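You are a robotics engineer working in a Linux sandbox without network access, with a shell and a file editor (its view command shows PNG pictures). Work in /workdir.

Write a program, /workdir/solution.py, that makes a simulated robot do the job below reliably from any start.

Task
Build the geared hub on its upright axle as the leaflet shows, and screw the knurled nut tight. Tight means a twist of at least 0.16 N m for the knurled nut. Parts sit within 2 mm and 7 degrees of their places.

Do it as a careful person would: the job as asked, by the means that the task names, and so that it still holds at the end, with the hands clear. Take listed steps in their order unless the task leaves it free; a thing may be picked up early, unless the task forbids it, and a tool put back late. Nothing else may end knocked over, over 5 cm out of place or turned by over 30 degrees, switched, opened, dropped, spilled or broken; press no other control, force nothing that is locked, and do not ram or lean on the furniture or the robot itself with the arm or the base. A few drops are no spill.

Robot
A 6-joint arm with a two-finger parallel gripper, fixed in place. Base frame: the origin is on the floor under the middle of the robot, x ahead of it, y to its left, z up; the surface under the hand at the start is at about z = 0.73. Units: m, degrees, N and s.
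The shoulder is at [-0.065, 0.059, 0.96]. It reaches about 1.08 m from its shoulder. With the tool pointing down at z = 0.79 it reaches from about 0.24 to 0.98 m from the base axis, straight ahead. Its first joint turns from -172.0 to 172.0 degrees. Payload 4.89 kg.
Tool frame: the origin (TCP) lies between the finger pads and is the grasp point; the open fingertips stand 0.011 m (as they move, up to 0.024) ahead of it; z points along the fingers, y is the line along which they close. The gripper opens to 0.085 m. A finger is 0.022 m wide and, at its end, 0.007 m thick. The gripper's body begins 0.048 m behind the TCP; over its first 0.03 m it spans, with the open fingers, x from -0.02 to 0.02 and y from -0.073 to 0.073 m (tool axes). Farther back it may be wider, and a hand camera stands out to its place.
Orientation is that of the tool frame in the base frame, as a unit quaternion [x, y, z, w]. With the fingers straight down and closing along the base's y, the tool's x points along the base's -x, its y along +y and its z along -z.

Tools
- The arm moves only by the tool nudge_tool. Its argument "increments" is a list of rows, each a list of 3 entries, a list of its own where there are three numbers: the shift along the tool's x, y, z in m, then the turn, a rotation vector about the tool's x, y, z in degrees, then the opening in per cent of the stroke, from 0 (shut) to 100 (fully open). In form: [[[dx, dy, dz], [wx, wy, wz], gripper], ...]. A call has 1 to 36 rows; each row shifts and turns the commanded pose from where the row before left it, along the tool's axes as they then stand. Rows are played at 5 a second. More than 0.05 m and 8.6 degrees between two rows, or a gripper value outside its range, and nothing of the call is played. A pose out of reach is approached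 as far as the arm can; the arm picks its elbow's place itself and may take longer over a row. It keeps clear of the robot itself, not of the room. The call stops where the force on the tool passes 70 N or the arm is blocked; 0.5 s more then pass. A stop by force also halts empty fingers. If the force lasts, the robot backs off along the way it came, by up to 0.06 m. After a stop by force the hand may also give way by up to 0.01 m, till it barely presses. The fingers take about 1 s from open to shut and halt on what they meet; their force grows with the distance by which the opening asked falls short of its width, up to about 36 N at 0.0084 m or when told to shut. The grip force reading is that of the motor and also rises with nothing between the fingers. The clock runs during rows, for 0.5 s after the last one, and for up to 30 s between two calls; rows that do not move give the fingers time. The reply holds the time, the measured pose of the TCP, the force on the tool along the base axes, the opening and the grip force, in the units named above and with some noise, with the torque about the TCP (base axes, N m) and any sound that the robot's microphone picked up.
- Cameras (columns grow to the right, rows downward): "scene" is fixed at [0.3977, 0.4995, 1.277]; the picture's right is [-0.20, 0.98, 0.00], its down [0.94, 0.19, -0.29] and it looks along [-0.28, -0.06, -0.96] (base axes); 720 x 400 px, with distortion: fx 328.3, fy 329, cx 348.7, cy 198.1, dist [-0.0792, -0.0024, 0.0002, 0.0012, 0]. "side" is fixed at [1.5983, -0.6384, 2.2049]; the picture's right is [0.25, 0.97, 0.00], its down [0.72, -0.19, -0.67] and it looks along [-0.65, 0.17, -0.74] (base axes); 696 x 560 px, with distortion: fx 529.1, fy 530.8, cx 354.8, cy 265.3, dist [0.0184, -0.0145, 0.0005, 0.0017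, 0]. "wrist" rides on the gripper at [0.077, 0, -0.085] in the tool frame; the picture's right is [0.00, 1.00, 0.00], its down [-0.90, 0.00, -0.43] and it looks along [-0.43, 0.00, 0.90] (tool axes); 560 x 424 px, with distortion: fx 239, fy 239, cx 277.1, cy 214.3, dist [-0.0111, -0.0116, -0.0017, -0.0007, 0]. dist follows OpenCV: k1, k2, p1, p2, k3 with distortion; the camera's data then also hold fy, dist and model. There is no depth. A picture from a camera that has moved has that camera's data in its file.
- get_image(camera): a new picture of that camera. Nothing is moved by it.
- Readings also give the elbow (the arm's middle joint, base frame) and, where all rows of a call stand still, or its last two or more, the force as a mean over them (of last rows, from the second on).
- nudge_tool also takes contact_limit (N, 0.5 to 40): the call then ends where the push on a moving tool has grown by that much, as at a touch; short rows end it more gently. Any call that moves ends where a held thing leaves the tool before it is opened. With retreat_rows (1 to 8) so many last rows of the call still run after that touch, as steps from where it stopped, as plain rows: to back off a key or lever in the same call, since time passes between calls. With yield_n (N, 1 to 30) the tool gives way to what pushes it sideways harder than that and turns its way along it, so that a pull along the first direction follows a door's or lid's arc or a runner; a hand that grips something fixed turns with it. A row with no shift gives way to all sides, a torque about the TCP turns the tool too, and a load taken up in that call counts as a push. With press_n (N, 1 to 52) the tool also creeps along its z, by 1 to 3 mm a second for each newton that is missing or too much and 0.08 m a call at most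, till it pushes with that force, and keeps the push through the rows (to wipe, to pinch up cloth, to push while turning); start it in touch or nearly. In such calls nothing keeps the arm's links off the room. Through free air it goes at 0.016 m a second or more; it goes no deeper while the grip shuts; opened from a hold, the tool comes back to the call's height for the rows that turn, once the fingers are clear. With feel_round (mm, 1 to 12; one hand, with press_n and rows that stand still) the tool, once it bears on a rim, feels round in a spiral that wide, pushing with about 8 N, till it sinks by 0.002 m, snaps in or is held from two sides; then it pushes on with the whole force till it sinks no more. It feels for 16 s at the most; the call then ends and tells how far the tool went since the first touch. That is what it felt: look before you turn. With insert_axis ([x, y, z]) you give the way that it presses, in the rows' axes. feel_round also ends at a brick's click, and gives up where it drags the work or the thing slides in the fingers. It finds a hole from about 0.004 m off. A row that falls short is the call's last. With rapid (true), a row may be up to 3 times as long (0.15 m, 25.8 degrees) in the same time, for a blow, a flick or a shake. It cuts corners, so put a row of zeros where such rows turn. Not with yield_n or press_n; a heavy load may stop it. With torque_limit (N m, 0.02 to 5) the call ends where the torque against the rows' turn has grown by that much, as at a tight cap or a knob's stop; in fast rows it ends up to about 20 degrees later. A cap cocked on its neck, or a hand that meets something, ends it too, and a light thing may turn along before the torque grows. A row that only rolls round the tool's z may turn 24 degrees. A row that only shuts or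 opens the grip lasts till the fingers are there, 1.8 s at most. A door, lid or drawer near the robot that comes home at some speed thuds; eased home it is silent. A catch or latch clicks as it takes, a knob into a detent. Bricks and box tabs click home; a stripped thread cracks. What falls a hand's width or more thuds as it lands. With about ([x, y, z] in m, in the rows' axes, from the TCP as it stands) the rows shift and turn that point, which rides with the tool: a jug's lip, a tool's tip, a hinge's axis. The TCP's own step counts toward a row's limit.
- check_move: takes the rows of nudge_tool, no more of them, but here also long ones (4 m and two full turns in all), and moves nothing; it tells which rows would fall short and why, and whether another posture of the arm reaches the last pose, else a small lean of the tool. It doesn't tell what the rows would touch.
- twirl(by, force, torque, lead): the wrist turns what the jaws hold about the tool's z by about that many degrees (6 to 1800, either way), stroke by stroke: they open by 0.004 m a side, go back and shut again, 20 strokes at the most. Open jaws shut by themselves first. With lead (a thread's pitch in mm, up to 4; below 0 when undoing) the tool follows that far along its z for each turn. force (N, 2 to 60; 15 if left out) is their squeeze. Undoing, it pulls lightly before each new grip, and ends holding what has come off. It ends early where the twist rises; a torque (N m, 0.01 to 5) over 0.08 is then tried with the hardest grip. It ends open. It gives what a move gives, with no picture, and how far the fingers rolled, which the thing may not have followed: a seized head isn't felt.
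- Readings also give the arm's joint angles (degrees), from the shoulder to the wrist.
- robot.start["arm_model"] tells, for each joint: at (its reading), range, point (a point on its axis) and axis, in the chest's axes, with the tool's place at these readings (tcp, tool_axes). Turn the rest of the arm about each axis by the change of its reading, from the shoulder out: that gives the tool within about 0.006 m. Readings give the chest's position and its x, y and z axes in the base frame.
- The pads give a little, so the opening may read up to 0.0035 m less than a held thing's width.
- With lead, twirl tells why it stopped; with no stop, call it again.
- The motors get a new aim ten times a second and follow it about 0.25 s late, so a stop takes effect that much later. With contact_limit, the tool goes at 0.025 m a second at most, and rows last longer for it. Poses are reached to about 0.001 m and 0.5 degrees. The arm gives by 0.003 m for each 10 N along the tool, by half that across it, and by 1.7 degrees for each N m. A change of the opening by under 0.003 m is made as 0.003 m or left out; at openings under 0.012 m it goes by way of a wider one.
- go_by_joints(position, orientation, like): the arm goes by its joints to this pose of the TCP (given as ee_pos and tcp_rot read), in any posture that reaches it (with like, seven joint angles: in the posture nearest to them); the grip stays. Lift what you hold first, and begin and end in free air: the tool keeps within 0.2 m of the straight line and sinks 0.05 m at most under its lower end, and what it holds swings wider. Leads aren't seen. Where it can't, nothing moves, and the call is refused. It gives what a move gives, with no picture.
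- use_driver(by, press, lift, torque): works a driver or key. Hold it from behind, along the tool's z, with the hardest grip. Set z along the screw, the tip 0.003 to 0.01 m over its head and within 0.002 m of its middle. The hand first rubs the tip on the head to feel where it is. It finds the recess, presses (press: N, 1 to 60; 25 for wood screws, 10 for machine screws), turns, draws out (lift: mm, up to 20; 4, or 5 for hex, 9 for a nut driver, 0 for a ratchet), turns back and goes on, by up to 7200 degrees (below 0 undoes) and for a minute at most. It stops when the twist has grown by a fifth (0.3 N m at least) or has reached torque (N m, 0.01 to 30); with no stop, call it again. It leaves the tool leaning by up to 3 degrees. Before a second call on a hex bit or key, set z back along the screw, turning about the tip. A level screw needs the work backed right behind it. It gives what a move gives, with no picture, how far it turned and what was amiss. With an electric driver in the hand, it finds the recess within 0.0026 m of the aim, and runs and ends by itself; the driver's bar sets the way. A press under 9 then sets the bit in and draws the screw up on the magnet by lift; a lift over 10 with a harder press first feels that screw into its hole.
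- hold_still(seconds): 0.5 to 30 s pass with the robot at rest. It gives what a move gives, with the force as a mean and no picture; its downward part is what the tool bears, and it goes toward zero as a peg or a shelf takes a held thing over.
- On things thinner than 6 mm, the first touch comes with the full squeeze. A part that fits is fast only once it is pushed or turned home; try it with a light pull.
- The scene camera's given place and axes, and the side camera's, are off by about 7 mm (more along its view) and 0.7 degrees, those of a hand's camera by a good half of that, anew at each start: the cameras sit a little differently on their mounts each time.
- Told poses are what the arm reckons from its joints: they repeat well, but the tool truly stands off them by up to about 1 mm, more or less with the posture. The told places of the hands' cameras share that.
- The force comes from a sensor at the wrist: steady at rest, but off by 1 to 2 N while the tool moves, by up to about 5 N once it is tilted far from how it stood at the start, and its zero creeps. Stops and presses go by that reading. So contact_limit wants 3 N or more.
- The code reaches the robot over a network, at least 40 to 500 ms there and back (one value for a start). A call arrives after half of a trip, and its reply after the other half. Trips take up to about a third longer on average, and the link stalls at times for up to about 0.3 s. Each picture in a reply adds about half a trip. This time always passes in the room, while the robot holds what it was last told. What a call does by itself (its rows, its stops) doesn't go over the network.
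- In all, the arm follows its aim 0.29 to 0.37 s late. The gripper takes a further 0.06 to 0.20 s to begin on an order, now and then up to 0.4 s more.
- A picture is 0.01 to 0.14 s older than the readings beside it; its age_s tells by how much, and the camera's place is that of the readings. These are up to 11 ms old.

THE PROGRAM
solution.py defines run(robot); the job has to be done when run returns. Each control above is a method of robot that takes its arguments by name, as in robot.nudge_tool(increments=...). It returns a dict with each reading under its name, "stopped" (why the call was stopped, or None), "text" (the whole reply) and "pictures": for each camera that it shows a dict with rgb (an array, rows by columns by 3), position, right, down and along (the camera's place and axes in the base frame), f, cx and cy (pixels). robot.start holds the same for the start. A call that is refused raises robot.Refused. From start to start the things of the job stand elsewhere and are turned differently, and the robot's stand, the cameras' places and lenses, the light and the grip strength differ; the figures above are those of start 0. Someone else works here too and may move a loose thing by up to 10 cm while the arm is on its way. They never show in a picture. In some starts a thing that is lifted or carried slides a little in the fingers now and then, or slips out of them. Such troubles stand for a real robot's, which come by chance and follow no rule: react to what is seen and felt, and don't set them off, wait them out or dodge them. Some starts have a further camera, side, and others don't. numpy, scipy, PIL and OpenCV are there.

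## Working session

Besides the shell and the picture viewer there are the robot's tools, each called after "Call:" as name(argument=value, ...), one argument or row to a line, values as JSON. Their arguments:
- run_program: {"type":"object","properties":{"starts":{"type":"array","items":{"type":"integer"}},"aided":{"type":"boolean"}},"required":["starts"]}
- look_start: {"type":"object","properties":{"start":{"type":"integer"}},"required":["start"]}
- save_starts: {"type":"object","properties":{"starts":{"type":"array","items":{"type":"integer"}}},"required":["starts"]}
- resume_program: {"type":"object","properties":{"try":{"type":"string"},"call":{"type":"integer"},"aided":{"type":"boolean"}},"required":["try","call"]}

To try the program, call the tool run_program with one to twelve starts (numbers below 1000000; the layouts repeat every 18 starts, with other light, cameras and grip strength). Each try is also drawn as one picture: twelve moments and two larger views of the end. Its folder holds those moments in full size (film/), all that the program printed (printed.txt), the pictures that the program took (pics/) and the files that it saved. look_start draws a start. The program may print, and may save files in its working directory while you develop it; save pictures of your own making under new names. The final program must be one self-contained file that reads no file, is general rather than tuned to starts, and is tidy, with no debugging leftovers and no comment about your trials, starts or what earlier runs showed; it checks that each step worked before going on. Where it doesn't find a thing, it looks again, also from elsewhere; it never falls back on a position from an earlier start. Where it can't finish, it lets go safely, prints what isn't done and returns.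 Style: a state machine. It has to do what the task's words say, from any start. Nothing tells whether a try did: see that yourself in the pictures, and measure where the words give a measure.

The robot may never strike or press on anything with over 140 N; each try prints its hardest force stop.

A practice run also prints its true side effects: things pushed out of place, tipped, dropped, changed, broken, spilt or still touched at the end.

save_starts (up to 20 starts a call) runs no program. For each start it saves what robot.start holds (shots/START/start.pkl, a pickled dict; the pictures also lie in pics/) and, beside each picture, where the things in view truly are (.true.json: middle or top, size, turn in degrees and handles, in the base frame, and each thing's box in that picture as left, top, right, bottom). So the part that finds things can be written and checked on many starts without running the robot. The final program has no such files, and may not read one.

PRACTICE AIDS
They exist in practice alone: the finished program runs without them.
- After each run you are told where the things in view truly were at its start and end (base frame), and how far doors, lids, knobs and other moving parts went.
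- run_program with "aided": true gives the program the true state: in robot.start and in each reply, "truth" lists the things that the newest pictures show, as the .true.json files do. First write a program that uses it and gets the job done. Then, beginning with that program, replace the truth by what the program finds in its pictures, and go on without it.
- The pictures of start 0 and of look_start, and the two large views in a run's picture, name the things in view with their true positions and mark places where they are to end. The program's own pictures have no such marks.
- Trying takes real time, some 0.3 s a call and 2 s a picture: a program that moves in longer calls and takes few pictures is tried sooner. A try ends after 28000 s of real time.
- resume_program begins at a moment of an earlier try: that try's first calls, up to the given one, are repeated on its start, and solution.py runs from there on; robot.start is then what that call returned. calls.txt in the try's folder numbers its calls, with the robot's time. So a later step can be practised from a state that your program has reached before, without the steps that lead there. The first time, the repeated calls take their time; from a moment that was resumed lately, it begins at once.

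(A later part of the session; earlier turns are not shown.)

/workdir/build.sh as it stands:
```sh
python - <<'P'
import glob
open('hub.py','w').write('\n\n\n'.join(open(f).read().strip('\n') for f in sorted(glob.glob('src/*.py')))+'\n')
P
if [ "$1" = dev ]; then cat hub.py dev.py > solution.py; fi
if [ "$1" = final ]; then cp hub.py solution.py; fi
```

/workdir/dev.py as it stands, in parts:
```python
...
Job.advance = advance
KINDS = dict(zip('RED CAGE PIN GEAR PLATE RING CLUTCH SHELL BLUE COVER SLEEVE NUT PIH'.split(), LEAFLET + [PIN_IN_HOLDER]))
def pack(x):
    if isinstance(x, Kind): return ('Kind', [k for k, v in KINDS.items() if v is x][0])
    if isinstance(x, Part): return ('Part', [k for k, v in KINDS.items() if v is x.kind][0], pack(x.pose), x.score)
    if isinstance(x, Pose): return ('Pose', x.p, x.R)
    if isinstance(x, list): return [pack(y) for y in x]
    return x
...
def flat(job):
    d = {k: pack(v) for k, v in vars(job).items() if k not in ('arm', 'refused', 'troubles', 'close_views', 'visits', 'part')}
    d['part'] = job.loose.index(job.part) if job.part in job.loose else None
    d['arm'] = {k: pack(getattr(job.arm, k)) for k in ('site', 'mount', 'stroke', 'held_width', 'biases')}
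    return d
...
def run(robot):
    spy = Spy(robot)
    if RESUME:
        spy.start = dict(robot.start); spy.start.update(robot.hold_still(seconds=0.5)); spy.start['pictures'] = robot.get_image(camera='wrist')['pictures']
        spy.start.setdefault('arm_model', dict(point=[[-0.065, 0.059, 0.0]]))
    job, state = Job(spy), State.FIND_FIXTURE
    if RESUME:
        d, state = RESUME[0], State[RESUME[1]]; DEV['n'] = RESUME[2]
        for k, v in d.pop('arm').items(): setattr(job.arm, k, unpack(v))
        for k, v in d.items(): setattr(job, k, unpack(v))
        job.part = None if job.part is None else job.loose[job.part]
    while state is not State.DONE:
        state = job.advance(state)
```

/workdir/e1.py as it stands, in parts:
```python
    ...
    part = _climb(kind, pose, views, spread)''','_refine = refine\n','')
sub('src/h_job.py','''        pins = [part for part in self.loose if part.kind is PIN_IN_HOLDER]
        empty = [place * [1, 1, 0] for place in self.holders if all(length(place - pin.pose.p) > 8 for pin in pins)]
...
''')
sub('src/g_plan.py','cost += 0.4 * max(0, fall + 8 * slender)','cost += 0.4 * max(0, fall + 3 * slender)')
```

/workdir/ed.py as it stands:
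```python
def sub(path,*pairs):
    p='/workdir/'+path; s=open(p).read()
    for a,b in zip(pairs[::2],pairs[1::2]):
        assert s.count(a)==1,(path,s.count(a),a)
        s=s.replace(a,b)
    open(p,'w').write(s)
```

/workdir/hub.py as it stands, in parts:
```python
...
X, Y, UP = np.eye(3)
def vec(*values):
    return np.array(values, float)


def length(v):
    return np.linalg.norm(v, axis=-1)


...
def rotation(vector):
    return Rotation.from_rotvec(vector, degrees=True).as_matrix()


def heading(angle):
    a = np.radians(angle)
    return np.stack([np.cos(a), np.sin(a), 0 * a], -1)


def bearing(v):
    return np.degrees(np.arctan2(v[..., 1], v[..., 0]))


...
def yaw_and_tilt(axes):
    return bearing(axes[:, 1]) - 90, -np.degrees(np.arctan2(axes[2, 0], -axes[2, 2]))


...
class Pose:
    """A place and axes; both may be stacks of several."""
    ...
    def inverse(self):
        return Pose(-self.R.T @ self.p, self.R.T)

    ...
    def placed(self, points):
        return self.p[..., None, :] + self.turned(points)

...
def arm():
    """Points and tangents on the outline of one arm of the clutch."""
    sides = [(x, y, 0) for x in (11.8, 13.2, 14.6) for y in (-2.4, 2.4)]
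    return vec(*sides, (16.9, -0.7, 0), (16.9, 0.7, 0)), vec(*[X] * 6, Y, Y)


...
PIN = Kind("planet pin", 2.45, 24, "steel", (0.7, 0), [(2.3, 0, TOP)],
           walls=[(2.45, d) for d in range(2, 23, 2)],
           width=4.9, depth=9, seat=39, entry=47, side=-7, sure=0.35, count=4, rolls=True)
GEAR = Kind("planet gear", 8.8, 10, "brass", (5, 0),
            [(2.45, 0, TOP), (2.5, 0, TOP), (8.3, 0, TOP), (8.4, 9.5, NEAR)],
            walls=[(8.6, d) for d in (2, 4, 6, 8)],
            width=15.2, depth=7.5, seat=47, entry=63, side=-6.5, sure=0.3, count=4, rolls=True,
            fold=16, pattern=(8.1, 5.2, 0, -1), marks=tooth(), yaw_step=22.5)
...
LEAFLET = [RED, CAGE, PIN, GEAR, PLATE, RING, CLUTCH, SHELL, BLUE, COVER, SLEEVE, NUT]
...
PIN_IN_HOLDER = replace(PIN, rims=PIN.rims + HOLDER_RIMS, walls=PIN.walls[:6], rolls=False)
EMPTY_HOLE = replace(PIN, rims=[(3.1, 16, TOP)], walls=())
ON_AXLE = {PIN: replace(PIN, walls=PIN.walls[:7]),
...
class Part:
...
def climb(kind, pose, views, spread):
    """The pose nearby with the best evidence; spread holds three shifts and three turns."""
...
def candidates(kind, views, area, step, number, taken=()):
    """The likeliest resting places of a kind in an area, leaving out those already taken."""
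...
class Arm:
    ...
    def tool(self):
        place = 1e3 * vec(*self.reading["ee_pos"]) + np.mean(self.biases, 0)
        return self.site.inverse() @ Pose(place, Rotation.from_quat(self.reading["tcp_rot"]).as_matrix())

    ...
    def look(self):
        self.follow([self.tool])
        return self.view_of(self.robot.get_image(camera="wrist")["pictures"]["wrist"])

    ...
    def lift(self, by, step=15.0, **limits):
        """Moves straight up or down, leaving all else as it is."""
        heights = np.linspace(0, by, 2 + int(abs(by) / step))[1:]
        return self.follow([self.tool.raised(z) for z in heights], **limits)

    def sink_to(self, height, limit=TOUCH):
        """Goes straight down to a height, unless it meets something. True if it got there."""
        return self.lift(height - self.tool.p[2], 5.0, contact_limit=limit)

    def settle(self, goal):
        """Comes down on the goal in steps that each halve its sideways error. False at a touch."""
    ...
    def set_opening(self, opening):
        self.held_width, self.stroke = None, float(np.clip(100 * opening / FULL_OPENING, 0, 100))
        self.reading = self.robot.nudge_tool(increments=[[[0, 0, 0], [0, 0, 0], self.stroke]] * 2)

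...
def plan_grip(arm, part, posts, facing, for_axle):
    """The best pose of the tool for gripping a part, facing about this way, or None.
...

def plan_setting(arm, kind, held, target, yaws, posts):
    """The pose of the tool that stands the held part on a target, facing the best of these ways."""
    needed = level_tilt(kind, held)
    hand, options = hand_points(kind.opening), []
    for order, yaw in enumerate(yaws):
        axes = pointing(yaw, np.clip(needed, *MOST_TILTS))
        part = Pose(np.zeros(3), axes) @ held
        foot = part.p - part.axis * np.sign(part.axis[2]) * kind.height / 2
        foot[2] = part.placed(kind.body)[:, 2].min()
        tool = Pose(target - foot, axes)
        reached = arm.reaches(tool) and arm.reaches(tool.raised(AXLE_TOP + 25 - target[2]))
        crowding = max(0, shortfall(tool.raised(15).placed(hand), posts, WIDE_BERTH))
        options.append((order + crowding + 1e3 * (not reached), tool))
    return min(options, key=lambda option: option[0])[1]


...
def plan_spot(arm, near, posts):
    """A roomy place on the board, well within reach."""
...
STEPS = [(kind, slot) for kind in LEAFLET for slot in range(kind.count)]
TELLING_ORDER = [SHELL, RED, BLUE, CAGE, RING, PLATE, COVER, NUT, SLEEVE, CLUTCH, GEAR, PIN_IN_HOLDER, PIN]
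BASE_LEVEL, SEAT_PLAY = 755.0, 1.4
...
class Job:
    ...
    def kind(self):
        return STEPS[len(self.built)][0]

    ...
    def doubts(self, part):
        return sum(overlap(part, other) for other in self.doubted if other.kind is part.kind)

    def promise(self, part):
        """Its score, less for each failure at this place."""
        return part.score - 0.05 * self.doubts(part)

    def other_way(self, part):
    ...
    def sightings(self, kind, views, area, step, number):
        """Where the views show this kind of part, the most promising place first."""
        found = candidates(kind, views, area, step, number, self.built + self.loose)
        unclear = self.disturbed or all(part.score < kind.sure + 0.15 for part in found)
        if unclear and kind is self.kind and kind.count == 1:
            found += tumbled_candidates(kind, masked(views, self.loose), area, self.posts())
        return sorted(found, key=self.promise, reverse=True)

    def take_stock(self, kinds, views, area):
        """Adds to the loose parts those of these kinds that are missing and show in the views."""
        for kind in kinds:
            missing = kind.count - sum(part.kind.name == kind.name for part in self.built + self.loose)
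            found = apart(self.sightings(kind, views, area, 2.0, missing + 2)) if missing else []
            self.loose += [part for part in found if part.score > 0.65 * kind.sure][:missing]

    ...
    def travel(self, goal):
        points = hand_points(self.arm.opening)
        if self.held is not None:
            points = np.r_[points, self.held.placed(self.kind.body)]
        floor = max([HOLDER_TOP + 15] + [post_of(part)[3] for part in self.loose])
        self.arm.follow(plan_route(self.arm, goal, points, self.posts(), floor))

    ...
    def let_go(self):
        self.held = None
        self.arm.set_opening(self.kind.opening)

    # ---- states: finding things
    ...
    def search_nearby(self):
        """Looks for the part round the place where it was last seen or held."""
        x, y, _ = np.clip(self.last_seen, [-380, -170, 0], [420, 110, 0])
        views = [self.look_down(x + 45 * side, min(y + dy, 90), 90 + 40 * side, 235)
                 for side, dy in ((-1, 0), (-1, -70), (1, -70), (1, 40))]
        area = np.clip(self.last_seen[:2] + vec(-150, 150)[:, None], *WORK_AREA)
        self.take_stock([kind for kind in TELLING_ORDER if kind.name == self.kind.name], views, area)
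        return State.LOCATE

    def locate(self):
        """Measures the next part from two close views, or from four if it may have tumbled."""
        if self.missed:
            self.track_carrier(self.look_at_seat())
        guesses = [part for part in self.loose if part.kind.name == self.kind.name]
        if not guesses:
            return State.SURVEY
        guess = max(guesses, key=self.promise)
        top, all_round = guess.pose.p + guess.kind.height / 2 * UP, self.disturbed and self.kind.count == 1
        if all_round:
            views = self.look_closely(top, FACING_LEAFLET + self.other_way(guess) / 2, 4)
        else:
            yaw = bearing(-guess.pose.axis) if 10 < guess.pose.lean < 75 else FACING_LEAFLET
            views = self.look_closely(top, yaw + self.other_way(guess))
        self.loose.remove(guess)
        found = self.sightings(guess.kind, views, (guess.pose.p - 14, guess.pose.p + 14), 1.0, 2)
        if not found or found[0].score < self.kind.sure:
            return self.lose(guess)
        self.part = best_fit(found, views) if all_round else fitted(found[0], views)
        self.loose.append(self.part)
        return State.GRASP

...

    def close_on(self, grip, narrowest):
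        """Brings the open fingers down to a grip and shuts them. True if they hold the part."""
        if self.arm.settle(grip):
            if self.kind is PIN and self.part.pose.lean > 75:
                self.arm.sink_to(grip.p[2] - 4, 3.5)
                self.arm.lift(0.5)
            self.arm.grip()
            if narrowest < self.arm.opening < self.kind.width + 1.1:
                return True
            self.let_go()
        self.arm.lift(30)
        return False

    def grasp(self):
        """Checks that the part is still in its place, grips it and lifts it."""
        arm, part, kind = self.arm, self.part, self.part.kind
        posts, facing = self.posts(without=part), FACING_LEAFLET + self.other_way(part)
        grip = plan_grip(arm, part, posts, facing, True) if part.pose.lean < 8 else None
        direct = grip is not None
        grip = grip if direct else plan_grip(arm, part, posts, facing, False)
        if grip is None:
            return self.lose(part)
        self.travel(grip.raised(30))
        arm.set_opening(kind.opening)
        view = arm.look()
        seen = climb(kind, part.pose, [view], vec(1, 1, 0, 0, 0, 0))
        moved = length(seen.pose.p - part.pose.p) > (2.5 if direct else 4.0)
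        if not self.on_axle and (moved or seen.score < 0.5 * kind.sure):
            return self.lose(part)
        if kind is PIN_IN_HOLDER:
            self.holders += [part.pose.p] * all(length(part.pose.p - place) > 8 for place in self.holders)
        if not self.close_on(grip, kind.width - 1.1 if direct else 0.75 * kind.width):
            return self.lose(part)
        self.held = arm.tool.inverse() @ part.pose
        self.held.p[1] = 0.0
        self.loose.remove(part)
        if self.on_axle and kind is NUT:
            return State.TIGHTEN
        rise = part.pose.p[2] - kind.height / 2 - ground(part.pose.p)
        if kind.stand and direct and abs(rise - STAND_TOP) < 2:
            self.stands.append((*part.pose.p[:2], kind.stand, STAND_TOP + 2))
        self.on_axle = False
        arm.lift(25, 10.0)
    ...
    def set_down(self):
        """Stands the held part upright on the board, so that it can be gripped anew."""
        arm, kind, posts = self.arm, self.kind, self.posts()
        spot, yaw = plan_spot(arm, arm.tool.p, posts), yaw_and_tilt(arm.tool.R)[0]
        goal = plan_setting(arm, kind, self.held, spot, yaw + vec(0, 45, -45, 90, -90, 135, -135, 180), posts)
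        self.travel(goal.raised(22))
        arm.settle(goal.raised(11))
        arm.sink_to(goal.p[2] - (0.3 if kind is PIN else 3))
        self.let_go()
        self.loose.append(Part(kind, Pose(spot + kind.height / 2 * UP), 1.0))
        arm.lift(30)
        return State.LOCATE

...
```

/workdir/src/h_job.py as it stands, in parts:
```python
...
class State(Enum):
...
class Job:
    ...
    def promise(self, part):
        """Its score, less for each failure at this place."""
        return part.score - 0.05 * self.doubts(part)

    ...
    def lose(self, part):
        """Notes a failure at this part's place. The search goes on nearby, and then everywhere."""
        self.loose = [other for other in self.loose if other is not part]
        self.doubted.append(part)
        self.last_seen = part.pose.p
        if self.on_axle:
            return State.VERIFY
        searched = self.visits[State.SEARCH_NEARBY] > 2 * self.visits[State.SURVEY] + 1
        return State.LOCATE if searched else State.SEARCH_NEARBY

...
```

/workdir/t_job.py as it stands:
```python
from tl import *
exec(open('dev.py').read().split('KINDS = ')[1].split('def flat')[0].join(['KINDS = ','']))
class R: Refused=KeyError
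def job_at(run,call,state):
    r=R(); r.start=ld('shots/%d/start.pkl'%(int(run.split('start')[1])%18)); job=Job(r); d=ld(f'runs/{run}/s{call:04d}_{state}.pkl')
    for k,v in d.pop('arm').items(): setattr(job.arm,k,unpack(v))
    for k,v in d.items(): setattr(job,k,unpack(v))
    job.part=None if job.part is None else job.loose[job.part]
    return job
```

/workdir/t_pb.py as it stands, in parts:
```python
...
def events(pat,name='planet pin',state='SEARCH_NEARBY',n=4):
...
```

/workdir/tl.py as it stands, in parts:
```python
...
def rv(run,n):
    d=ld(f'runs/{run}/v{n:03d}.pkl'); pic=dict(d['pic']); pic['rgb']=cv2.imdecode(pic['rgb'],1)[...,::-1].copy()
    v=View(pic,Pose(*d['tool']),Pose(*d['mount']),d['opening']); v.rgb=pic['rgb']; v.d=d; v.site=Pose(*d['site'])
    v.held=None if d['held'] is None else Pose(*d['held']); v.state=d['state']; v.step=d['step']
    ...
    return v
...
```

```bash
cd /workdir && export OMP_NUM_THREADS=1 OPENBLAS_NUM_THREADS=1 && python - <<'E'
from ed import sub
sub('src/d_parts.py',
'''EMPTY_HOLE = replace''','''EMPTY_HOLE = replace''')
open('src/d_parts.py','a').write('''
# a lying pin, as fingers meet it that close on its two ends
PIN_BY_ENDS = replace(PIN, radius=12, height=4.9, width=24, depth=4.2, yaw_step=180)
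''')
sub('src/g_plan.py',
'''def plan_setting(''','''def choose_grip(arm, part, posts, facing):
    """The tool's pose or None, the shape that it grips, and whether that grip will do for the axle."""
    shapes, snug = [part], [(x, y, radius - 2, top) for x, y, radius, top in posts]
    if part.kind is PIN and part.pose.lean > 75:
        shapes.append(Part(PIN_BY_ENDS, Pose(part.pose.p, rotation((bearing(part.pose.axis) + 90) * UP))))
    ways = [(part, posts, True)] if part.pose.lean < 8 else []
    for shape, room, direct in ways + [(shape, room, False) for room in (posts, snug) for shape in shapes]:
        grip = plan_grip(arm, shape, room, facing, direct)
        if grip is not None:
            break
    return grip, shape, direct


def plan_setting(''')
sub('src/h_job.py',
'''CLUTCH, GEAR, PIN_IN_HOLDER, PIN]''','''CLUTCH, GEAR, PIN]''',
'''        """Its score, less for each failure at this place."""
        return part.score - 0.05 * self.doubts(part)
''','''        """Its score, less for each failure at this place and where the board's edges mimic a pin."""
        return part.score - 0.05 * self.doubts(part) - 0.25 * (part.kind is PIN and part.pose.p[2] < 0)
''',
'''        found = candidates(kind, views, area, step, number, self.built + self.loose)
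''','''        found = [part for look in ([PIN_IN_HOLDER, PIN] if kind is PIN else [kind])
                 for part in candidates(look, views, area, step, number, self.built + self.loose)]
''',
'''        self.take_stock([kind for kind in TELLING_ORDER if kind.name == self.kind.name], views, area)
''','''        self.take_stock([self.kind], views, area)
''',
'''        found = self.sightings(guess.kind, views,''','''        found = self.sightings(self.kind, views,''',
'''self.held.placed(self.kind.body)]''','''self.held.placed(self.part.kind.body)]''',
'''        self.arm.set_opening(self.kind.opening)
''','''        self.arm.set_opening(self.part.kind.opening)
''',
'''    def close_on(self, grip, narrowest):
        """Brings the open fingers down to a grip and shuts them. True if they hold the part."""
        if self.arm.settle(grip):
            if self.kind is PIN and self.part.pose.lean > 75:
                self.arm.sink_to(grip.p[2] - 4, 3.5)
                self.arm.lift(0.5)
            self.arm.grip()
            if narrowest < self.arm.opening < self.kind.width + 1.1:
                return True
''','''    def close_on(self, grip, direct, flat):
        """Brings the open fingers down to a grip and shuts them. True if they hold the part."""
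        width = self.part.kind.width
        if self.arm.settle(grip):
            if flat:
                self.arm.sink_to(grip.p[2] - 4, 3.5)
                self.arm.lift(0.5)
            self.arm.grip()
            if (width - 1.1 if direct else 0.75 * width) < self.arm.opening < width + 1.1:
                return True
''',
'''        grip = plan_grip(arm, part, posts, facing, True) if part.pose.lean < 8 else None
        direct = grip is not None
        grip = grip if direct else plan_grip(arm, part, posts, facing, False)
''','''        grip, self.part, direct = choose_grip(arm, part, posts, facing)
''',
'''        arm.set_opening(kind.opening)
        view = arm.look()
        seen = climb(kind, part.pose, [view], vec(1, 1, 0, 0, 0, 0))
        moved = length(seen.pose.p - part.pose.p) > (2.5 if direct else 4.0)
''','''        arm.set_opening(self.part.kind.opening)
        seen = climb(kind, part.pose, [arm.look()], vec(1, 1, 0, 0, 0, 0))
        moved = direct and length(seen.pose.p - part.pose.p) > 2.5
''',
'''        if not self.close_on(grip, kind.width - 1.1 if direct else 0.75 * kind.width):
''','''        if not self.close_on(grip, direct, flat=kind is PIN and part.pose.lean > 75):
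''',
'''        self.held = arm.tool.inverse() @ part.pose
''','''        self.held = arm.tool.inverse() @ self.part.pose
''',
'''        arm, kind, posts = self.arm, self.kind, self.posts()
        spot, yaw = plan_spot(arm, arm.tool.p, posts), yaw_and_tilt(arm.tool.R)[0]
        goal = plan_setting(arm, kind, self.held, spot, yaw + vec(0, 45, -45, 90, -90, 135, -135, 180), posts)
''','''        arm, kind, posts = self.arm, self.kind, self.posts()
        spot = plan_spot(arm, arm.tool.p, posts)
        yaws = yaw_and_tilt(arm.tool.R)[0] + vec(0, 45, -45, 90, -90, 135, -135, 180)
        goal = plan_setting(arm, self.part.kind, self.held, spot, yaws, posts)
''')
E
sh build.sh; grep -n "def doubts" -A3 hub.py; cat > t_ends.py <<'E'
from t_job import *
job=job_at('033_start53',443,'GRASP'); part=job.part
posts=job.posts(without=part)
def w(p):
    g,s,d=choose_grip(job.arm,p,posts,90); return '-' if g is None else 'E' if s.kind is PIN_BY_ENDS else 'N'
for az in (200,300,20,110):
  for r in (24,28,29,30,32,36,40):
    print(az,r,' '.join(w(Part(PIN,Pose(r*heading(az)+15.45*UP, rotation(90*heading(az+a+90))))) for a in range(0,91,15)),'standing',w(Part(PIN,Pose(r*heading(az)+25*UP))))
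E
time python t_ends.py
```

```text
1257:    def doubts(self, part):
1258-        return sum(overlap(part, other) for other in self.doubted if other.kind is part.kind)
1259-
1260-    def promise(self, part):
200 24 N N N - - - - standing -
200 28 N N N N - - E standing -
200 29 N N N N - - E standing N
200 30 N N N N - - E standing N
200 32 N N N N - E E standing N
200 36 N N N N N E E standing N
200 40 N N N N N E E standing N
300 24 N N N - - - - standing -
300 28 N N N N - - E standing N
300 29 N N N N - - E standing N
300 30 N N N N - - E standing N
300 32 N N N N - E E standing N
300 36 N N N N N E E standing N
300 40 N N N N N E E standing N
20 24 N N N - - - - standing -
20 28 N N N N - - E standing -
20 29 N N N N - - E standing N
20 30 N N N N - - E standing N
20 32 N N N N - E E standing N
20 36 N N N N N E E standing N
20 40 N N N N N E E standing N
110 24 N N N - - - - standing -
110 28 N N N N - - E standing -
110 29 N N N N - - E standing N
110 30 N N N N - - E standing N
110 32 N N N N - E E standing N
110 36 N N N N N E E standing N
110 40 N N N N N E E standing N
real	2m5.709s
user	1m49.381s
sys	0m0.204s
```

```bash
cd /workdir && export OMP_NUM_THREADS=1 OPENBLAS_NUM_THREADS=1 && python - <<'E'
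from ed import sub
sub('src/h_job.py','if other.kind is part.kind)','if other.kind.name == part.kind.name)')
sub('dev.py',"NUT PIH'.split(), LEAFLET + [PIN_IN_HOLDER]","NUT PIH PBE'.split(), LEAFLET + [PIN_IN_HOLDER, PIN_BY_ENDS]",
"if job.part in job.loose else None","if job.part in job.loose else pack(job.part)",
"job.part = None if job.part is None else job.loose[job.part]","job.part = job.loose[job.part] if isinstance(job.part, int) else job.part")
sub('t_job.py',"job.part=None if job.part is None else job.loose[job.part]","job.part=job.loose[job.part] if isinstance(job.part,int) else job.part")
E
sh build.sh; cat > t_pm.py <<'E'
from t_pb import *
A=[];B=[]
for pat in ('038','034'):
  for run,call,job,ns,first in events(pat,state='LOCATE',n=2):
    G=[p for p in job.loose if p.kind.name==PIN.name]
    if not G or len(ns)<2: continue
    views=[rv(run,n) for n in ns]
    if views[0].d['call']>call+8: continue
    g=min(G,key=lambda g:length(g.pose.p-views[0].tool.placed(vec([0,0,55]))[0]))
    if g.pose.lean>5: continue
    job.loose.remove(g)
    F=job.sightings(PIN,views,(g.pose.p-14,g.pose.p+14),1.0,2)
    a,b=(max([f.score for f in F if f.kind is k]+[0]) for k in (PIN_IN_HOLDER,PIN))
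    (A if g.kind is PIN_IN_HOLDER else B).append((round(a,2),round(b,2)))
for L in (A,B): print(len(L),' '.join('%.2f/%.2f'%x for x in sorted(L,key=lambda x:x[0]-x[1])),'\n')
E
python t_pm.py; python t_pb.py > p.out; grep -v '| \*' p.out | cut -c1-200
```

```text
121 0.00/0.57 0.22/0.75 0.24/0.76 0.29/0.73 0.00/0.44 0.27/0.68 0.29/0.70 0.00/0.41 0.25/0.65 0.24/0.64 0.28/0.67 0.00/0.39 0.25/0.63 0.29/0.65 0.19/0.54 0.27/0.62 0.00/0.34 0.23/0.56 0.34/0.65 0.00/0.31 0.31/0.58 0.00/0.25 0.00/0.25 0.00/0.23 0.00/0.23 0.28/0.51 0.32/0.54 0.00/0.22 0.00/0.18 0.27/0.42 0.27/0.35 0.26/0.33 0.22/0.27 0.25/0.29 0.24/0.25 0.31/0.32 0.23/0.24 0.00/0.00 0.00/0.00 0.00/0.00 0.00/0.00 0.00/0.00 0.00/0.00 0.00/0.00 0.00/0.00 0.00/0.00 0.00/0.00 0.00/0.00 0.00/0.00 0.00/0.00 0.00/0.00 0.00/0.00 0.00/0.00 0.00/0.00 0.20/0.19 0.32/0.31 0.32/0.30 0.12/0.00 0.60/0.47 0.60/0.46 0.58/0.44 0.48/0.34 0.55/0.41 0.59/0.44 0.62/0.45 0.61/0.44 0.57/0.39 0.60/0.42 0.62/0.44 0.57/0.38 0.58/0.39 0.53/0.34 0.55/0.36 0.58/0.38 0.63/0.43 0.62/0.42 0.59/0.38 0.58/0.37 0.60/0.39 0.60/0.39 0.61/0.40 0.62/0.41 0.63/0.42 0.63/0.42 0.56/0.35 0.61/0.39 0.60/0.38 0.56/0.34 0.51/0.29 0.65/0.43 0.60/0.37 0.62/0.39 0.61/0.38 0.59/0.36 0.58/0.35 0.23/0.00 0.64/0.41 0.64/0.41 0.58/0.34 0.58/0.34 0.59/0.35 0.63/0.39 0.55/0.31 0.54/0.29 0.60/0.34 0.65/0.39 0.61/0.35 0.61/0.34 0.61/0.34 0.60/0.33 0.63/0.36 0.65/0.38 0.63/0.36 0.60/0.32 0.60/0.32 0.62/0.33 0.61/0.32 0.62/0.33 0.64/0.35 0.64/0.35 0.62/0.32 

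67 0.00/0.69 0.00/0.55 0.18/0.68 0.00/0.50 0.12/0.61 0.00/0.49 0.27/0.75 0.24/0.71 0.23/0.70 0.27/0.74 0.22/0.68 0.00/0.46 0.15/0.61 0.21/0.66 0.16/0.61 0.24/0.68 0.26/0.70 0.00/0.43 0.28/0.71 0.26/0.68 0.25/0.66 0.27/0.68 0.26/0.67 0.18/0.59 0.28/0.69 0.25/0.65 0.24/0.64 0.26/0.64 0.22/0.60 0.28/0.66 0.27/0.64 0.26/0.63 0.26/0.63 0.26/0.63 0.24/0.61 0.29/0.65 0.29/0.65 0.20/0.56 0.16/0.52 0.22/0.58 0.21/0.56 0.22/0.56 0.25/0.59 0.26/0.60 0.22/0.54 0.22/0.54 0.14/0.46 0.20/0.52 0.27/0.59 0.24/0.55 0.22/0.53 0.13/0.44 0.26/0.56 0.19/0.49 0.30/0.59 0.22/0.50 0.28/0.54 0.27/0.52 0.25/0.49 0.24/0.46 0.31/0.52 0.00/0.00 0.00/0.00 0.00/0.00 0.00/0.00 0.00/0.00 0.00/0.00 

start200 984 true [([85, -8, 2], 90)] | 0.40[350,-175,-10] 0.19[309,-179,-10]
start200 1002 true [([85, -8, 2], 90)] | 0.50[341,-182,-10] 0.41[352,-175,-10] 0.37[307,-175,-10]
start200 1170 true [([85, -8, 2], 90)] | 
start200 1230 true [([85, -8, 2], 90)] | 0.38[345,-176,-10] 0.32[315,-186,-10] 0.18[305,-178,-10]
start200 1248 true [([85, -8, 2], 90)] | 0.41[350,-174,-10] 0.29[303,-175,-10]
start201 632 true [([30, 8, 26], 180)] | 0.19[293,135,2]
start201 686 true [([30, 8, 26], 180)] | 
start203 1004 true [([-12, 1, 55], 25)] | 
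start203 1094 true [([-12, 1, 55], 25)] | 0.44[123,-175,-10]
start203 1112 true [([-12, 1, 55], 25)] | 0.38[38,-160,12] 0.52[114,-178,-10] 0.40[83,-174,-10] 0.34[124,-175,-10]
start203 1130 true [([-12, 1, 55], 25)] | 0.23[-51,-54,12] 0.40[122,-175,-10]
start203 1148 true [([-12, 1, 55], 25)] | 0.19[88,-182,-10]
start204 526 true [([-100, -24, 2], 90)] | 
start204 754 true [([-100, -24, 2], 90), ([4, -38, 16], 90)] | 
start205 469 true [([150, -34, 2], 90)] | 0.41[8,28,15]
start205 801 true [([29, -13, 26], 0)] | 0.38[-11,-166,12]
start205 819 true [([29, -13, 26], 0)] | 0.32[-11,-167,12] 0.21[34,-173,12]
start205 879 true [([29, -13, 26], 0)] | 0.46[19,-20,15] 0.25[-35,-160,12] 0.34[-12,-163,12]
start205 897 true [([29, -13, 26], 0)] | 0.35[38,-170,12]
start207 218 true [([237, -128, 8], 119)] | 0.25[22,-157,12] 0.21[12,-177,-10]
start207 255 true [([58, -15, 16], 90), ([237, -128, 8], 119)] | 0.37[17,-20,15] *0.35 0.21[42,140,-10]
start207 807 true [([242, -125, 2], 90)] | 0.30[-35,-162,12] 0.24[38,-162,12] 0.35[-28,-176,-10]
start207 1059 true [([242, -125, 2], 90)] | 0.27[37,-160,12] 0.30[12,-175,-10] 0.28[-153,-177,-10] 0.28[-92,-212,-10]
```

```bash
cd /workdir && export OMP_NUM_THREADS=1 OPENBLAS_NUM_THREADS=1 && python - <<'E'
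from ed import sub
sub('src/h_job.py',
'''        self.doubted.append(part)
        self.last_seen = part.pose.p
''','''        if not self.visits[State.AFTER_DROP] or self.promise(part) > self.kind.sure:
            self.last_seen = part.pose.p
        self.doubted.append(part)
''')
E
sh build.sh dev && cat stress4.py >> solution.py && python -m py_compile solution.py
```

```text
(no output)
```

Call:
run_program(
  starts=[200,201,202,204,205,207,208,209],
  aided=true,
)

```text
start 200: the program ran to its end; ended at 1790 s after 1193 calls; force stops 0; side effects: none; picture: runs/039_start200/film.png
truly, at the start (base frame, m): red bearing middle [0.075, 0.595, 0.753], turned 0.0 degrees; planet cage middle [0.15, 0.588, 0.749], turned 126.0 degrees; planet pin middle [0.33, 0.585, 0.754], turned 0.0 degrees; planet gear middle [0.394, 0.637, 0.747], turned 50.0 degrees; planet pin middle [0.38, 0.585, 0.754], turned 0.0 degrees; planet gear middle [0.44, 0.616, 0.747], turned -14.0 degrees; planet gear middle [0.319, 0.733, 0.747], turned 99.0 degrees; planet gear middle [0.575, 0.612, 0.747], turned 129.0 degrees; cage plate middle [0.075, 0.685, 0.753], turned 0.0 degrees; gear ring middle [-0.009, 0.655, 0.754], turned -84.0 degrees; cross clutch middle [0.075, 0.78, 0.753], turned 0.0 degrees; hub shell middle [-0.071, 0.779, 0.769], turned -4.0 degrees; blue bearing middle [0.483, 0.557, 0.746], turned -90.0 degrees; dust cover middle [0.405, 0.74, 0.753], turned 0.0 degrees; axle sleeve middle [0.537, 0.667, 0.746], turned -58.0 degrees; knurled nut middle [0.532, 0.528, 0.742], turned 42.0 degrees
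truly, at the end (base frame, m): red bearing middle [0.205, 0.71, 0.771], turned -1.0 degrees; planet cage middle [0.205, 0.71, 0.782], turned 89.0 degrees; planet gear middle [0.394, 0.637, 0.747], turned 50.0 degrees; planet pin middle [0.222, 0.709, 0.793], turned 89.0 degrees; planet gear middle [0.44, 0.616, 0.747], turned -14.0 degrees; planet pin middle [0.205, 0.694, 0.793], turned -15.0 degrees; planet gear middle [0.319, 0.733, 0.747], turned 99.0 degrees; planet pin middle [0.182, 0.687, 0.758], turned -163.0 degrees; planet gear middle [0.575, 0.612, 0.747], turned 129.0 degrees; cage plate middle [0.075, 0.685, 0.753], turned 0.0 degrees; gear ring middle [-0.009, 0.655, 0.754], turned -84.0 degrees; cross clutch middle [0.075, 0.78, 0.753], turned 0.0 degrees; hub shell middle [-0.071, 0.779, 0.769], turned -4.0 degrees; blue bearing middle [0.483, 0.557, 0.746], turned -90.0 degrees; dust cover middle [0.405, 0.74, 0.753], turned 0.0 degrees; axle sleeve middle [0.537, 0.667, 0.746], turned -58.0 degrees
The red bearing is in place.
The planet cage is in place.
The planet pin slipped out of the fingers.
The planet pin slipped out of the fingers.
The planet pin slipped out of the fingers.
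The planet pin slipped out of the fingers.
The planet pin is in place.
The planet pin is in place.
The planet pin slipped out of the fingers.
The planet pin slipped out of the fingers.
The planet pin slipped out of the fingers.
The planet pin is in place.
The planet pin slipped out of the fingers.
The planet pin slipped out of the fingers.
Giving up: no progress in state SURVEY.
Not fitted: 1 x planet pin, 4 x planet gear, 1 x cage plate, 1 x gear ring, 1 x cross clutch, 1 x hub shell, 1 x blue bearing, 1 x dust cover, 1 x axle sleeve, 1 x knurled nut.
The nut is not tight.

start 201: the program ran to its end; ended at 1311 s after 901 calls; force stops 0; side effects: none; picture: runs/039_start201/film.png
truly, at the start (base frame, m): red bearing middle [0.075, 0.595, 0.753], turned 0.0 degrees; planet cage middle [-0.116, 0.582, 0.749], turned 87.0 degrees; planet gear middle [0.478, 0.844, 0.747], turned 119.0 degrees; planet gear middle [0.358, 0.677, 0.747], turned 34.0 degrees; planet gear middle [0.263, 0.553, 0.747], turned -5.0 degrees; planet gear middle [0.536, 0.663, 0.747], turned -44.0 degrees; cage plate middle [0.075, 0.685, 0.753], turned 0.0 degrees; gear ring middle [0.003, 0.608, 0.754], turned 29.0 degrees; cross clutch middle [0.075, 0.78, 0.753], turned 0.0 degrees; hub shell middle [-0.131, 0.709, 0.769], turned -19.0 degrees; blue bearing middle [0.453, 0.521, 0.734], turned -38.0 degrees; dust cover middle [0.405, 0.74, 0.753], turned 0.0 degrees; axle sleeve middle [0.539, 0.807, 0.746], turned 0.0 degrees; knurled nut middle [0.318, 0.834, 0.747], turned -96.0 degrees
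truly, at the end (base frame, m): red bearing middle [0.205, 0.71, 0.771], turned 0.0 degrees; planet cage middle [0.206, 0.71, 0.782], turned 90.0 degrees; planet pin middle [0.221, 0.71, 0.793], turned -155.0 degrees; planet gear middle [0.478, 0.844, 0.747], turned 119.0 degrees; planet pin middle [0.191, 0.873, 0.732], turned -167.0 degrees; planet gear middle [0.358, 0.677, 0.747], turned 34.0 degrees; planet pin middle [0.216, 0.709, 0.791], turned -160.0 degrees; planet gear middle [0.263, 0.553, 0.747], turned -5.0 degrees; planet pin middle [0.206, 0.694, 0.793], turned 1.0 degrees; planet gear middle [0.536, 0.663, 0.747], turned -44.0 degrees; cage plate middle [0.075, 0.685, 0.753], turned 0.0 degrees; gear ring middle [0.003, 0.608, 0.754], turned 29.0 degrees; cross clutch middle [0.075, 0.78, 0.753], turned 0.0 degrees; hub shell middle [-0.131, 0.709, 0.769], turned -19.0 degrees; blue bearing middle [0.453, 0.521, 0.734], turned -38.0 degrees; dust cover middle [0.405, 0.74, 0.753], turned 0.0 degrees
The red bearing is in place.
The planet cage is in place.
The planet pin is in place.
The planet pin slipped out of the fingers.
The planet pin slipped out of the fingers.
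The planet pin slipped out of the fingers.
The planet pin slipped out of the fingers.
The planet pin slipped out of the fingers.
The planet pin is in place.
The planet pin slipped out of the fingers.
The planet pin slipped out of the fingers.
The planet pin slipped out of the fingers.
The planet pin slipped out of the fingers.
Giving up: no progress in state SURVEY.
Not fitted: 2 x planet pin, 4 x planet gear, 1 x cage plate, 1 x gear ring, 1 x cross clutch, 1 x hub shell, 1 x blue bearing, 1 x dust cover, 1 x axle sleeve, 1 x knurled nut.
The nut is not tight.

start 202: the program ran to its end; ended at 1180 s after 766 calls; force stops 0; side effects: none; picture: runs/039_start202/film.png
truly, at the start (base frame, m): red bearing middle [0.025, 0.595, 0.753], turned 0.0 degrees; planet cage middle [-0.091, 0.524, 0.745], turned 42.0 degrees; planet pin middle [0.28, 0.585, 0.754], turned 0.0 degrees; planet gear middle [0.111, 0.548, 0.747], turned -53.0 degrees; planet pin middle [0.33, 0.585, 0.754], turned 0.0 degrees; planet gear middle [0.389, 0.626, 0.747], turned 82.0 degrees; planet pin middle [0.38, 0.585, 0.754], turned 0.0 degrees; planet gear middle [0.404, 0.838, 0.747], turned 30.0 degrees; planet gear middle [0.452, 0.775, 0.747], turned 24.0 degrees; cage plate middle [0.025, 0.685, 0.753], turned 0.0 degrees; gear ring middle [-0.05, 0.743, 0.754], turned 85.0 degrees; cross clutch middle [0.025, 0.78, 0.753], turned 0.0 degrees; hub shell middle [-0.151, 0.709, 0.769], turned 47.0 degrees; blue bearing middle [0.148, 0.799, 0.746], turned -86.0 degrees; dust cover middle [0.355, 0.74, 0.753], turned 0.0 degrees; axle sleeve middle [0.501, 0.654, 0.746], turned 58.0 degrees
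truly, at the end (base frame, m): red bearing middle [0.156, 0.71, 0.771], turned 0.0 degrees; planet cage middle [0.155, 0.71, 0.782], turned 89.0 degrees; planet pin middle [0.171, 0.701, 0.801], turned 31.0 degrees; planet gear middle [0.111, 0.548, 0.747], turned -53.0 degrees; planet gear middle [0.389, 0.626, 0.747], turned 82.0 degrees; planet gear middle [0.404, 0.838, 0.747], turned 30.0 degrees; planet pin middle [0.155, 0.694, 0.793], turned -1.0 degrees; planet gear middle [0.452, 0.775, 0.747], turned 24.0 degrees; cage plate middle [0.025, 0.685, 0.753], turned 0.0 degrees; gear ring middle [-0.05, 0.743, 0.754], turned 85.0 degrees; cross clutch middle [0.025, 0.78, 0.753], turned 0.0 degrees; hub shell middle [-0.151, 0.709, 0.769], turned 47.0 degrees; blue bearing middle [0.148, 0.799, 0.746], turned -86.0 degrees; dust cover middle [0.355, 0.74, 0.753], turned 0.0 degrees; axle sleeve middle [0.501, 0.654, 0.746], turned 58.0 degrees; knurled nut middle [0.032, 0.736, 0.747], turned -85.0 degrees
The red bearing is in place.
The planet cage is in place.
The planet pin is in place.
The planet pin slipped out of the fingers.
The planet pin slipped out of the fingers.
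The planet pin is in place.
The planet pin slipped out of the fingers.
The planet pin slipped out of the fingers.
The planet pin slipped out of the fingers.
The planet pin is in place.
Giving up: no progress in state SURVEY.
Not fitted: 1 x planet pin, 4 x planet gear, 1 x cage plate, 1 x gear ring, 1 x cross clutch, 1 x hub shell, 1 x blue bearing, 1 x dust cover, 1 x axle sleeve, 1 x knurled nut.
The nut is not tight.

start 204: the program ran to its end; ended at 2285 s after 1688 calls; force stops 0; side effects: none; picture: runs/039_start204/film.png
truly, at the start (base frame, m): red bearing middle [0.125, 0.545, 0.753], turned 0.0 degrees; planet cage middle [-0.049, 0.597, 0.749], turned 45.0 degrees; planet pin middle [0.38, 0.535, 0.754], turned 0.0 degrees; planet gear middle [0.484, 0.754, 0.747], turned -56.0 degrees; planet pin middle [0.43, 0.535, 0.754], turned 0.0 degrees; planet gear middle [0.486, 0.61, 0.747], turned -77.0 degrees; planet pin middle [0.48, 0.535, 0.754], turned 0.0 degrees; planet gear middle [0.268, 0.486, 0.747], turned 118.0 degrees; planet pin middle [0.53, 0.535, 0.754], turned 0.0 degrees; planet gear middle [0.63, 0.65, 0.747], turned -180.0 degrees; cage plate middle [0.125, 0.635, 0.753], turned 0.0 degrees; gear ring middle [0.091, 0.477, 0.752], turned 98.0 degrees; cross clutch middle [0.125, 0.73, 0.753], turned 0.0 degrees; hub shell middle [-0.12, 0.743, 0.769], turned -178.0 degrees; blue bearing middle [0.366, 0.474, 0.74], turned 65.0 degrees; dust cover middle [0.455, 0.69, 0.753], turned 0.0 degrees
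truly, at the end (base frame, m): red bearing middle [0.256, 0.66, 0.772], turned 0.0 degrees; planet cage middle [0.255, 0.66, 0.782], turned 5.0 degrees; planet pin middle [0.271, 0.661, 0.793], turned 110.0 degrees; planet gear middle [0.484, 0.754, 0.747], turned -56.0 degrees; planet pin middle [0.257, 0.644, 0.793], turned -11.0 degrees; planet gear middle [0.486, 0.61, 0.747], turned -77.0 degrees; planet pin middle [0.263, 0.637, 0.758], turned -61.0 degrees; planet gear middle [0.268, 0.486, 0.747], turned 118.0 degrees; planet pin middle [0.266, 0.66, 0.791], turned 171.0 degrees; planet gear middle [0.63, 0.65, 0.747], turned -180.0 degrees; cage plate middle [0.125, 0.635, 0.753], turned 0.0 degrees; gear ring middle [0.091, 0.476, 0.751], turned 98.0 degrees; cross clutch middle [0.125, 0.73, 0.753], turned 0.0 degrees; hub shell middle [-0.12, 0.743, 0.769], turned -178.0 degrees; blue bearing middle [0.366, 0.474, 0.74], turned 65.0 degrees; dust cover middle [0.455, 0.69, 0.753], turned 0.0 degrees
The red bearing is in place.
The planet cage is in place.
The planet pin slipped out of the fingers.
The planet pin slipped out of the fingers.
The planet pin slipped out of the fingers.
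The planet pin slipped out of the fingers.
The planet pin slipped out of the fingers.
The planet pin slipped out of the fingers.
The planet pin slipped out of the fingers.
The planet pin slipped out of the fingers.
The planet pin slipped out of the fingers.
The planet pin slipped out of the fingers.
The planet pin slipped out of the fingers.
The planet pin is in place.
The planet pin slipped out of the fingers.
The planet pin slipped out of the fingers.
The planet pin slipped out of the fingers.
The planet pin slipped out of the fingers.
The planet pin slipped out of the fingers.
The planet pin slipped out of the fingers.
The planet pin slipped out of the fingers.
The planet pin slipped out of the fingers.
The planet pin slipped out of the fingers.
The planet pin is in place.
Giving up: no progress in state SURVEY.
Not fitted: 2 x planet pin, 4 x planet gear, 1 x cage plate, 1 x gear ring, 1 x cross clutch, 1 x hub shell, 1 x blue bearing, 1 x dust cover, 1 x axle sleeve, 1 x knurled nut.
The nut is not tight.

start 205: the program ran to its end; ended at 2224 s after 1554 calls; force stops 0; side effects: none; picture: runs/039_start205/film.png
truly, at the start (base frame, m): red bearing middle [0.125, 0.545, 0.753], turned 0.0 degrees; planet cage middle [0.032, 0.581, 0.749], turned 136.0 degrees; planet gear middle [0.342, 0.503, 0.747], turned -17.0 degrees; planet gear middle [0.396, 0.731, 0.747], turned 127.0 degrees; planet gear middle [0.583, 0.554, 0.747], turned -68.0 degrees; cage plate middle [0.125, 0.635, 0.753], turned 0.0 degrees; gear ring middle [0.27, 0.511, 0.754], turned -151.0 degrees; cross clutch middle [0.125, 0.73, 0.753], turned 0.0 degrees; hub shell middle [-0.084, 0.645, 0.769], turned 146.0 degrees; blue bearing middle [0.432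, 0.622, 0.746], turned -87.0 degrees; dust cover middle [0.455, 0.69, 0.753], turned 0.0 degrees; axle sleeve middle [0.61, 0.712, 0.746], turned -69.0 degrees; knurled nut middle [0.459, 0.495, 0.747], turned -6.0 degrees; rim plug middle [-0.226, 0.517, 0.752], turned 0.0 degrees; blue nipple driver middle [-0.24, 0.658, 0.796], turned 0.0 degrees; rim plug middle [-0.226, 0.553, 0.752], turned 0.0 degrees
truly, at the end (base frame, m): red bearing middle [0.255, 0.66, 0.771], turned 0.0 degrees; planet cage middle [0.255, 0.66, 0.782], turned 180.0 degrees; planet pin middle [0.348, 0.631, 0.744], turned -18.0 degrees; planet gear middle [0.342, 0.503, 0.747], turned -17.0 degrees; planet pin middle [0.255, 0.643, 0.793], turned 0.0 degrees; planet gear middle [0.371, 0.774, 0.747], turned 17.0 degrees; planet pin middle [0.237, 0.651, 0.801], turned 73.0 degrees; planet gear middle [0.396, 0.731, 0.747], turned 127.0 degrees; planet pin middle [0.347, 0.675, 0.744], turned -11.0 degrees; planet gear middle [0.583, 0.554, 0.747], turned -68.0 degrees; cage plate middle [0.125, 0.635, 0.753], turned 0.0 degrees; gear ring middle [0.27, 0.511, 0.754], turned -151.0 degrees; cross clutch middle [0.125, 0.73, 0.753], turned 0.0 degrees; hub shell middle [-0.084, 0.645, 0.769], turned 146.0 degrees; blue bearing middle [0.432, 0.622, 0.746], turned -87.0 degrees; dust cover middle [0.455, 0.69, 0.753], turned 0.0 degrees
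The red bearing is in place.
The planet cage is in place.
The planet pin slipped out of the fingers.
The planet pin slipped out of the fingers.
The planet pin slipped out of the fingers.
The planet pin slipped out of the fingers.
The planet pin is in place.
The planet pin slipped out of the fingers.
The planet pin slipped out of the fingers.
The planet pin slipped out of the fingers.
The planet pin slipped out of the fingers.
The planet pin slipped out of the fingers.
The planet pin slipped out of the fingers.
The planet pin slipped out of the fingers.
The planet pin slipped out of the fingers.
The planet pin slipped out of the fingers.
The planet pin slipped out of the fingers.
The planet pin slipped out of the fingers.
Giving up: no progress in state SURVEY.
Not fitted: 3 x planet pin, 4 x planet gear, 1 x cage plate, 1 x gear ring, 1 x cross clutch, 1 x hub shell, 1 x blue bearing, 1 x dust cover, 1 x axle sleeve, 1 x knurled nut.
The nut is not tight.

start 207: the program ran to its end; ended at 980 s after 668 calls; force stops 0; side effects: none; picture: runs/039_start207/film.png
truly, at the start (base frame, m): red bearing middle [0.438, 0.474, 0.753], turned -45.0 degrees; planet cage middle [0.363, 0.498, 0.749], turned -140.0 degrees; planet pin middle [0.612, 0.286, 0.754], turned -45.0 degrees; planet gear middle [0.721, 0.539, 0.747], turned -153.0 degrees; planet gear middle [0.769, 0.445, 0.747], turned -152.0 degrees; planet gear middle [0.478, 0.338, 0.738], turned 135.0 degrees; planet gear middle [0.786, 0.13, 0.747], turned 91.0 degrees; cage plate middle [0.502, 0.537, 0.753], turned -45.0 degrees; gear ring middle [0.404, 0.407, 0.75], turned -73.0 degrees; cross clutch middle [0.569, 0.605, 0.753], turned -45.0 degrees; hub shell middle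 [0.399, 0.762, 0.769], turned -135.0 degrees; blue bearing middle [0.838, 0.38, 0.746], turned 6.0 degrees; dust cover middle [0.774, 0.343, 0.753], turned -45.0 degrees; axle sleeve middle [0.809, 0.157, 0.746], turned -115.0 degrees; knurled nut middle [0.672, 0.273, 0.747], turned -50.0 degrees
truly, at the end (base frame, m): red bearing middle [0.612, 0.463, 0.771], turned -45.0 degrees; planet cage middle [0.611, 0.463, 0.782], turned -135.0 degrees; planet pin middle [0.623, 0.475, 0.793], turned 125.0 degrees; planet gear middle [0.6, 0.452, 0.794], turned -146.0 degrees; planet pin middle [0.623, 0.452, 0.793], turned 45.0 degrees; planet gear middle [0.623, 0.452, 0.794], turned -57.0 degrees; planet pin middle [0.6, 0.474, 0.793], turned -42.0 degrees; planet gear middle [0.6, 0.474, 0.794], turned 169.0 degrees; planet pin middle [0.6, 0.452, 0.793], turned -34.0 degrees; planet gear middle [0.622, 0.474, 0.794], turned -79.0 degrees; cage plate middle [0.502, 0.537, 0.753], turned -45.0 degrees; gear ring middle [0.404, 0.407, 0.75], turned -73.0 degrees; cross clutch middle [0.569, 0.605, 0.753], turned -45.0 degrees; hub shell middle [0.399, 0.762, 0.769], turned -135.0 degrees; blue bearing middle [0.838, 0.38, 0.746], turned 6.0 degrees; dust cover middle [0.774, 0.343, 0.753], turned -45.0 degrees
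The red bearing is in place.
The planet cage is in place.
The planet pin slipped out of the fingers.
The planet pin is in place.
The planet pin slipped out of the fingers.
The planet pin is in place.
The planet pin slipped out of the fingers.
The planet pin is in place.
The planet pin is in place.
The planet gear is in place.
The planet gear is in place.
The planet gear is in place.
The planet gear is in place.

start 208: the program ran to its end; ended at 1221 s after 789 calls; force stops 0; side effects: none; picture: runs/039_start208/film.png
truly, at the start (base frame, m): red bearing middle [0.125, 0.495, 0.753], turned 0.0 degrees; planet cage middle [-0.005, 0.704, 0.749], turned 152.0 degrees; planet gear middle [0.53, 0.423, 0.735], turned 148.0 degrees; planet gear middle [0.375, 0.587, 0.747], turned 123.0 degrees; planet gear middle [0.266, 0.444, 0.747], turned -91.0 degrees; planet gear middle [0.597, 0.613, 0.747], turned -167.0 degrees; cage plate middle [0.125, 0.585, 0.753], turned 0.0 degrees; gear ring middle [-0.064, 0.462, 0.754], turned -77.0 degrees; cross clutch middle [0.125, 0.68, 0.753], turned 0.0 degrees; hub shell middle [-0.138, 0.598, 0.769], turned -116.0 degrees; blue bearing middle [0.611, 0.428, 0.741], turned 166.0 degrees; dust cover middle [0.455, 0.64, 0.753], turned 0.0 degrees; axle sleeve middle [0.535, 0.724, 0.746], turned 5.0 degrees; knurled nut middle [0.193, 0.724, 0.747], turned 176.0 degrees; hub axle middle [0.255, 0.61, 0.799], turned 0.0 degrees; hub gear parts board middle [0.255, 0.59, 0.741], turned 0.0 degrees
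truly, at the end (base frame, m): red bearing middle [0.255, 0.61, 0.771], turned 0.0 degrees; planet cage middle [0.255, 0.61, 0.782], turned 180.0 degrees; planet pin middle [0.379, 0.497, 0.75], turned 16.0 degrees; planet gear middle [0.53, 0.423, 0.735], turned 148.0 degrees; planet pin middle [0.255, 0.594, 0.793], turned -47.0 degrees; planet gear middle [0.375, 0.587, 0.747], turned 123.0 degrees; planet pin middle [0.271, 0.61, 0.793], turned 90.0 degrees; planet gear middle [0.266, 0.444, 0.747], turned -91.0 degrees; planet gear middle [0.597, 0.613, 0.747], turned -167.0 degrees; cage plate middle [0.125, 0.585, 0.753], turned 0.0 degrees; gear ring middle [-0.064, 0.462, 0.754], turned -77.0 degrees; cross clutch middle [0.125, 0.68, 0.753], turned 0.0 degrees; hub shell middle [-0.098, 0.54, 0.769], turned -109.0 degrees; blue bearing middle [0.611, 0.428, 0.741], turned 165.0 degrees; dust cover middle [0.455, 0.64, 0.753], turned 0.0 degrees; axle sleeve middle [0.535, 0.724, 0.746], turned 5.0 degrees
The red bearing is in place.
The planet cage is in place.
The planet pin slipped out of the fingers.
The planet pin slipped out of the fingers.
The planet pin slipped out of the fingers.
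The planet pin slipped out of the fingers.
The planet pin slipped out of the fingers.
The planet pin is in place.
The planet pin is in place.
The planet pin slipped out of the fingers.
The planet pin is in place.
Giving up: no progress in state SURVEY.
Not fitted: 1 x planet pin, 4 x planet gear, 1 x cage plate, 1 x gear ring, 1 x cross clutch, 1 x hub shell, 1 x blue bearing, 1 x dust cover, 1 x axle sleeve, 1 x knurled nut.
The nut is not tight.

start 209: the program ran to its end; ended at 1738 s after 1089 calls; force stops 0; side effects: none; picture: runs/039_start209/film.png
truly, at the start (base frame, m): red bearing middle [0.075, 0.545, 0.753], turned 0.0 degrees; planet cage middle [0.232, 0.515, 0.749], turned -15.0 degrees; planet gear middle [0.055, 0.59, 0.747], turned -76.0 degrees; planet gear middle [0.173, 0.763, 0.747], turned 58.0 degrees; planet gear middle [0.524, 0.464, 0.735], turned 151.0 degrees; planet gear middle [0.561, 0.616, 0.747], turned 136.0 degrees; cage plate middle [0.075, 0.635, 0.753], turned 0.0 degrees; gear ring middle [-0.109, 0.775, 0.754], turned -48.0 degrees; cross clutch middle [0.075, 0.73, 0.753], turned 0.0 degrees; hub shell middle [-0.139, 0.613, 0.769], turned 92.0 degrees; blue bearing middle [0.281, 0.783, 0.746], turned 30.0 degrees; dust cover middle [0.405, 0.69, 0.753], turned 0.0 degrees; axle sleeve middle [0.563, 0.693, 0.746], turned -174.0 degrees; knurled nut middle [0.389, 0.638, 0.747], turned 47.0 degrees; hub axle middle [0.205, 0.66, 0.799], turned 0.0 degrees; hub gear parts board middle [0.205, 0.64, 0.741], turned 0.0 degrees
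truly, at the end (base frame, m): red bearing middle [0.205, 0.66, 0.771], turned 0.0 degrees; planet cage middle [0.205, 0.66, 0.782], turned -1.0 degrees; planet pin middle [0.205, 0.644, 0.793], turned -4.0 degrees; planet gear middle [0.206, 0.676, 0.794], turned -12.0 degrees; planet pin middle [0.205, 0.676, 0.793], turned -19.0 degrees; planet gear middle [0.205, 0.644, 0.794], turned 78.0 degrees; planet pin middle [0.222, 0.659, 0.793], turned 86.0 degrees; planet gear middle [0.222, 0.66, 0.794], turned 123.0 degrees; planet pin middle [0.19, 0.66, 0.793], turned 155.0 degrees; planet gear middle [0.19, 0.66, 0.794], turned 57.0 degrees; cage plate middle [0.075, 0.635, 0.753], turned 0.0 degrees; gear ring middle [-0.109, 0.775, 0.754], turned -48.0 degrees; cross clutch middle [0.075, 0.73, 0.753], turned 0.0 degrees; hub shell middle [-0.139, 0.613, 0.769], turned 92.0 degrees; blue bearing middle [0.281, 0.783, 0.746], turned 30.0 degrees; dust cover middle [0.405, 0.69, 0.753], turned 0.0 degrees
The red bearing is in place.
The planet cage is in place.
The planet pin slipped out of the fingers.
The planet pin slipped out of the fingers.
The planet pin slipped out of the fingers.
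The planet pin is in place.
The planet pin is in place.
The planet pin slipped out of the fingers.
The planet pin slipped out of the fingers.
The planet pin slipped out of the fingers.
The planet pin is in place.
The planet pin slipped out of the fingers.
The planet pin slipped out of the fingers.
The planet pin is in place.
The planet gear slipped out of the fingers.
The planet gear slipped out of the fingers.
The planet gear is in place.
The planet gear slipped out of the fingers.
The planet gear is in place.
The planet gear is in place.
The planet gear is in place.
```

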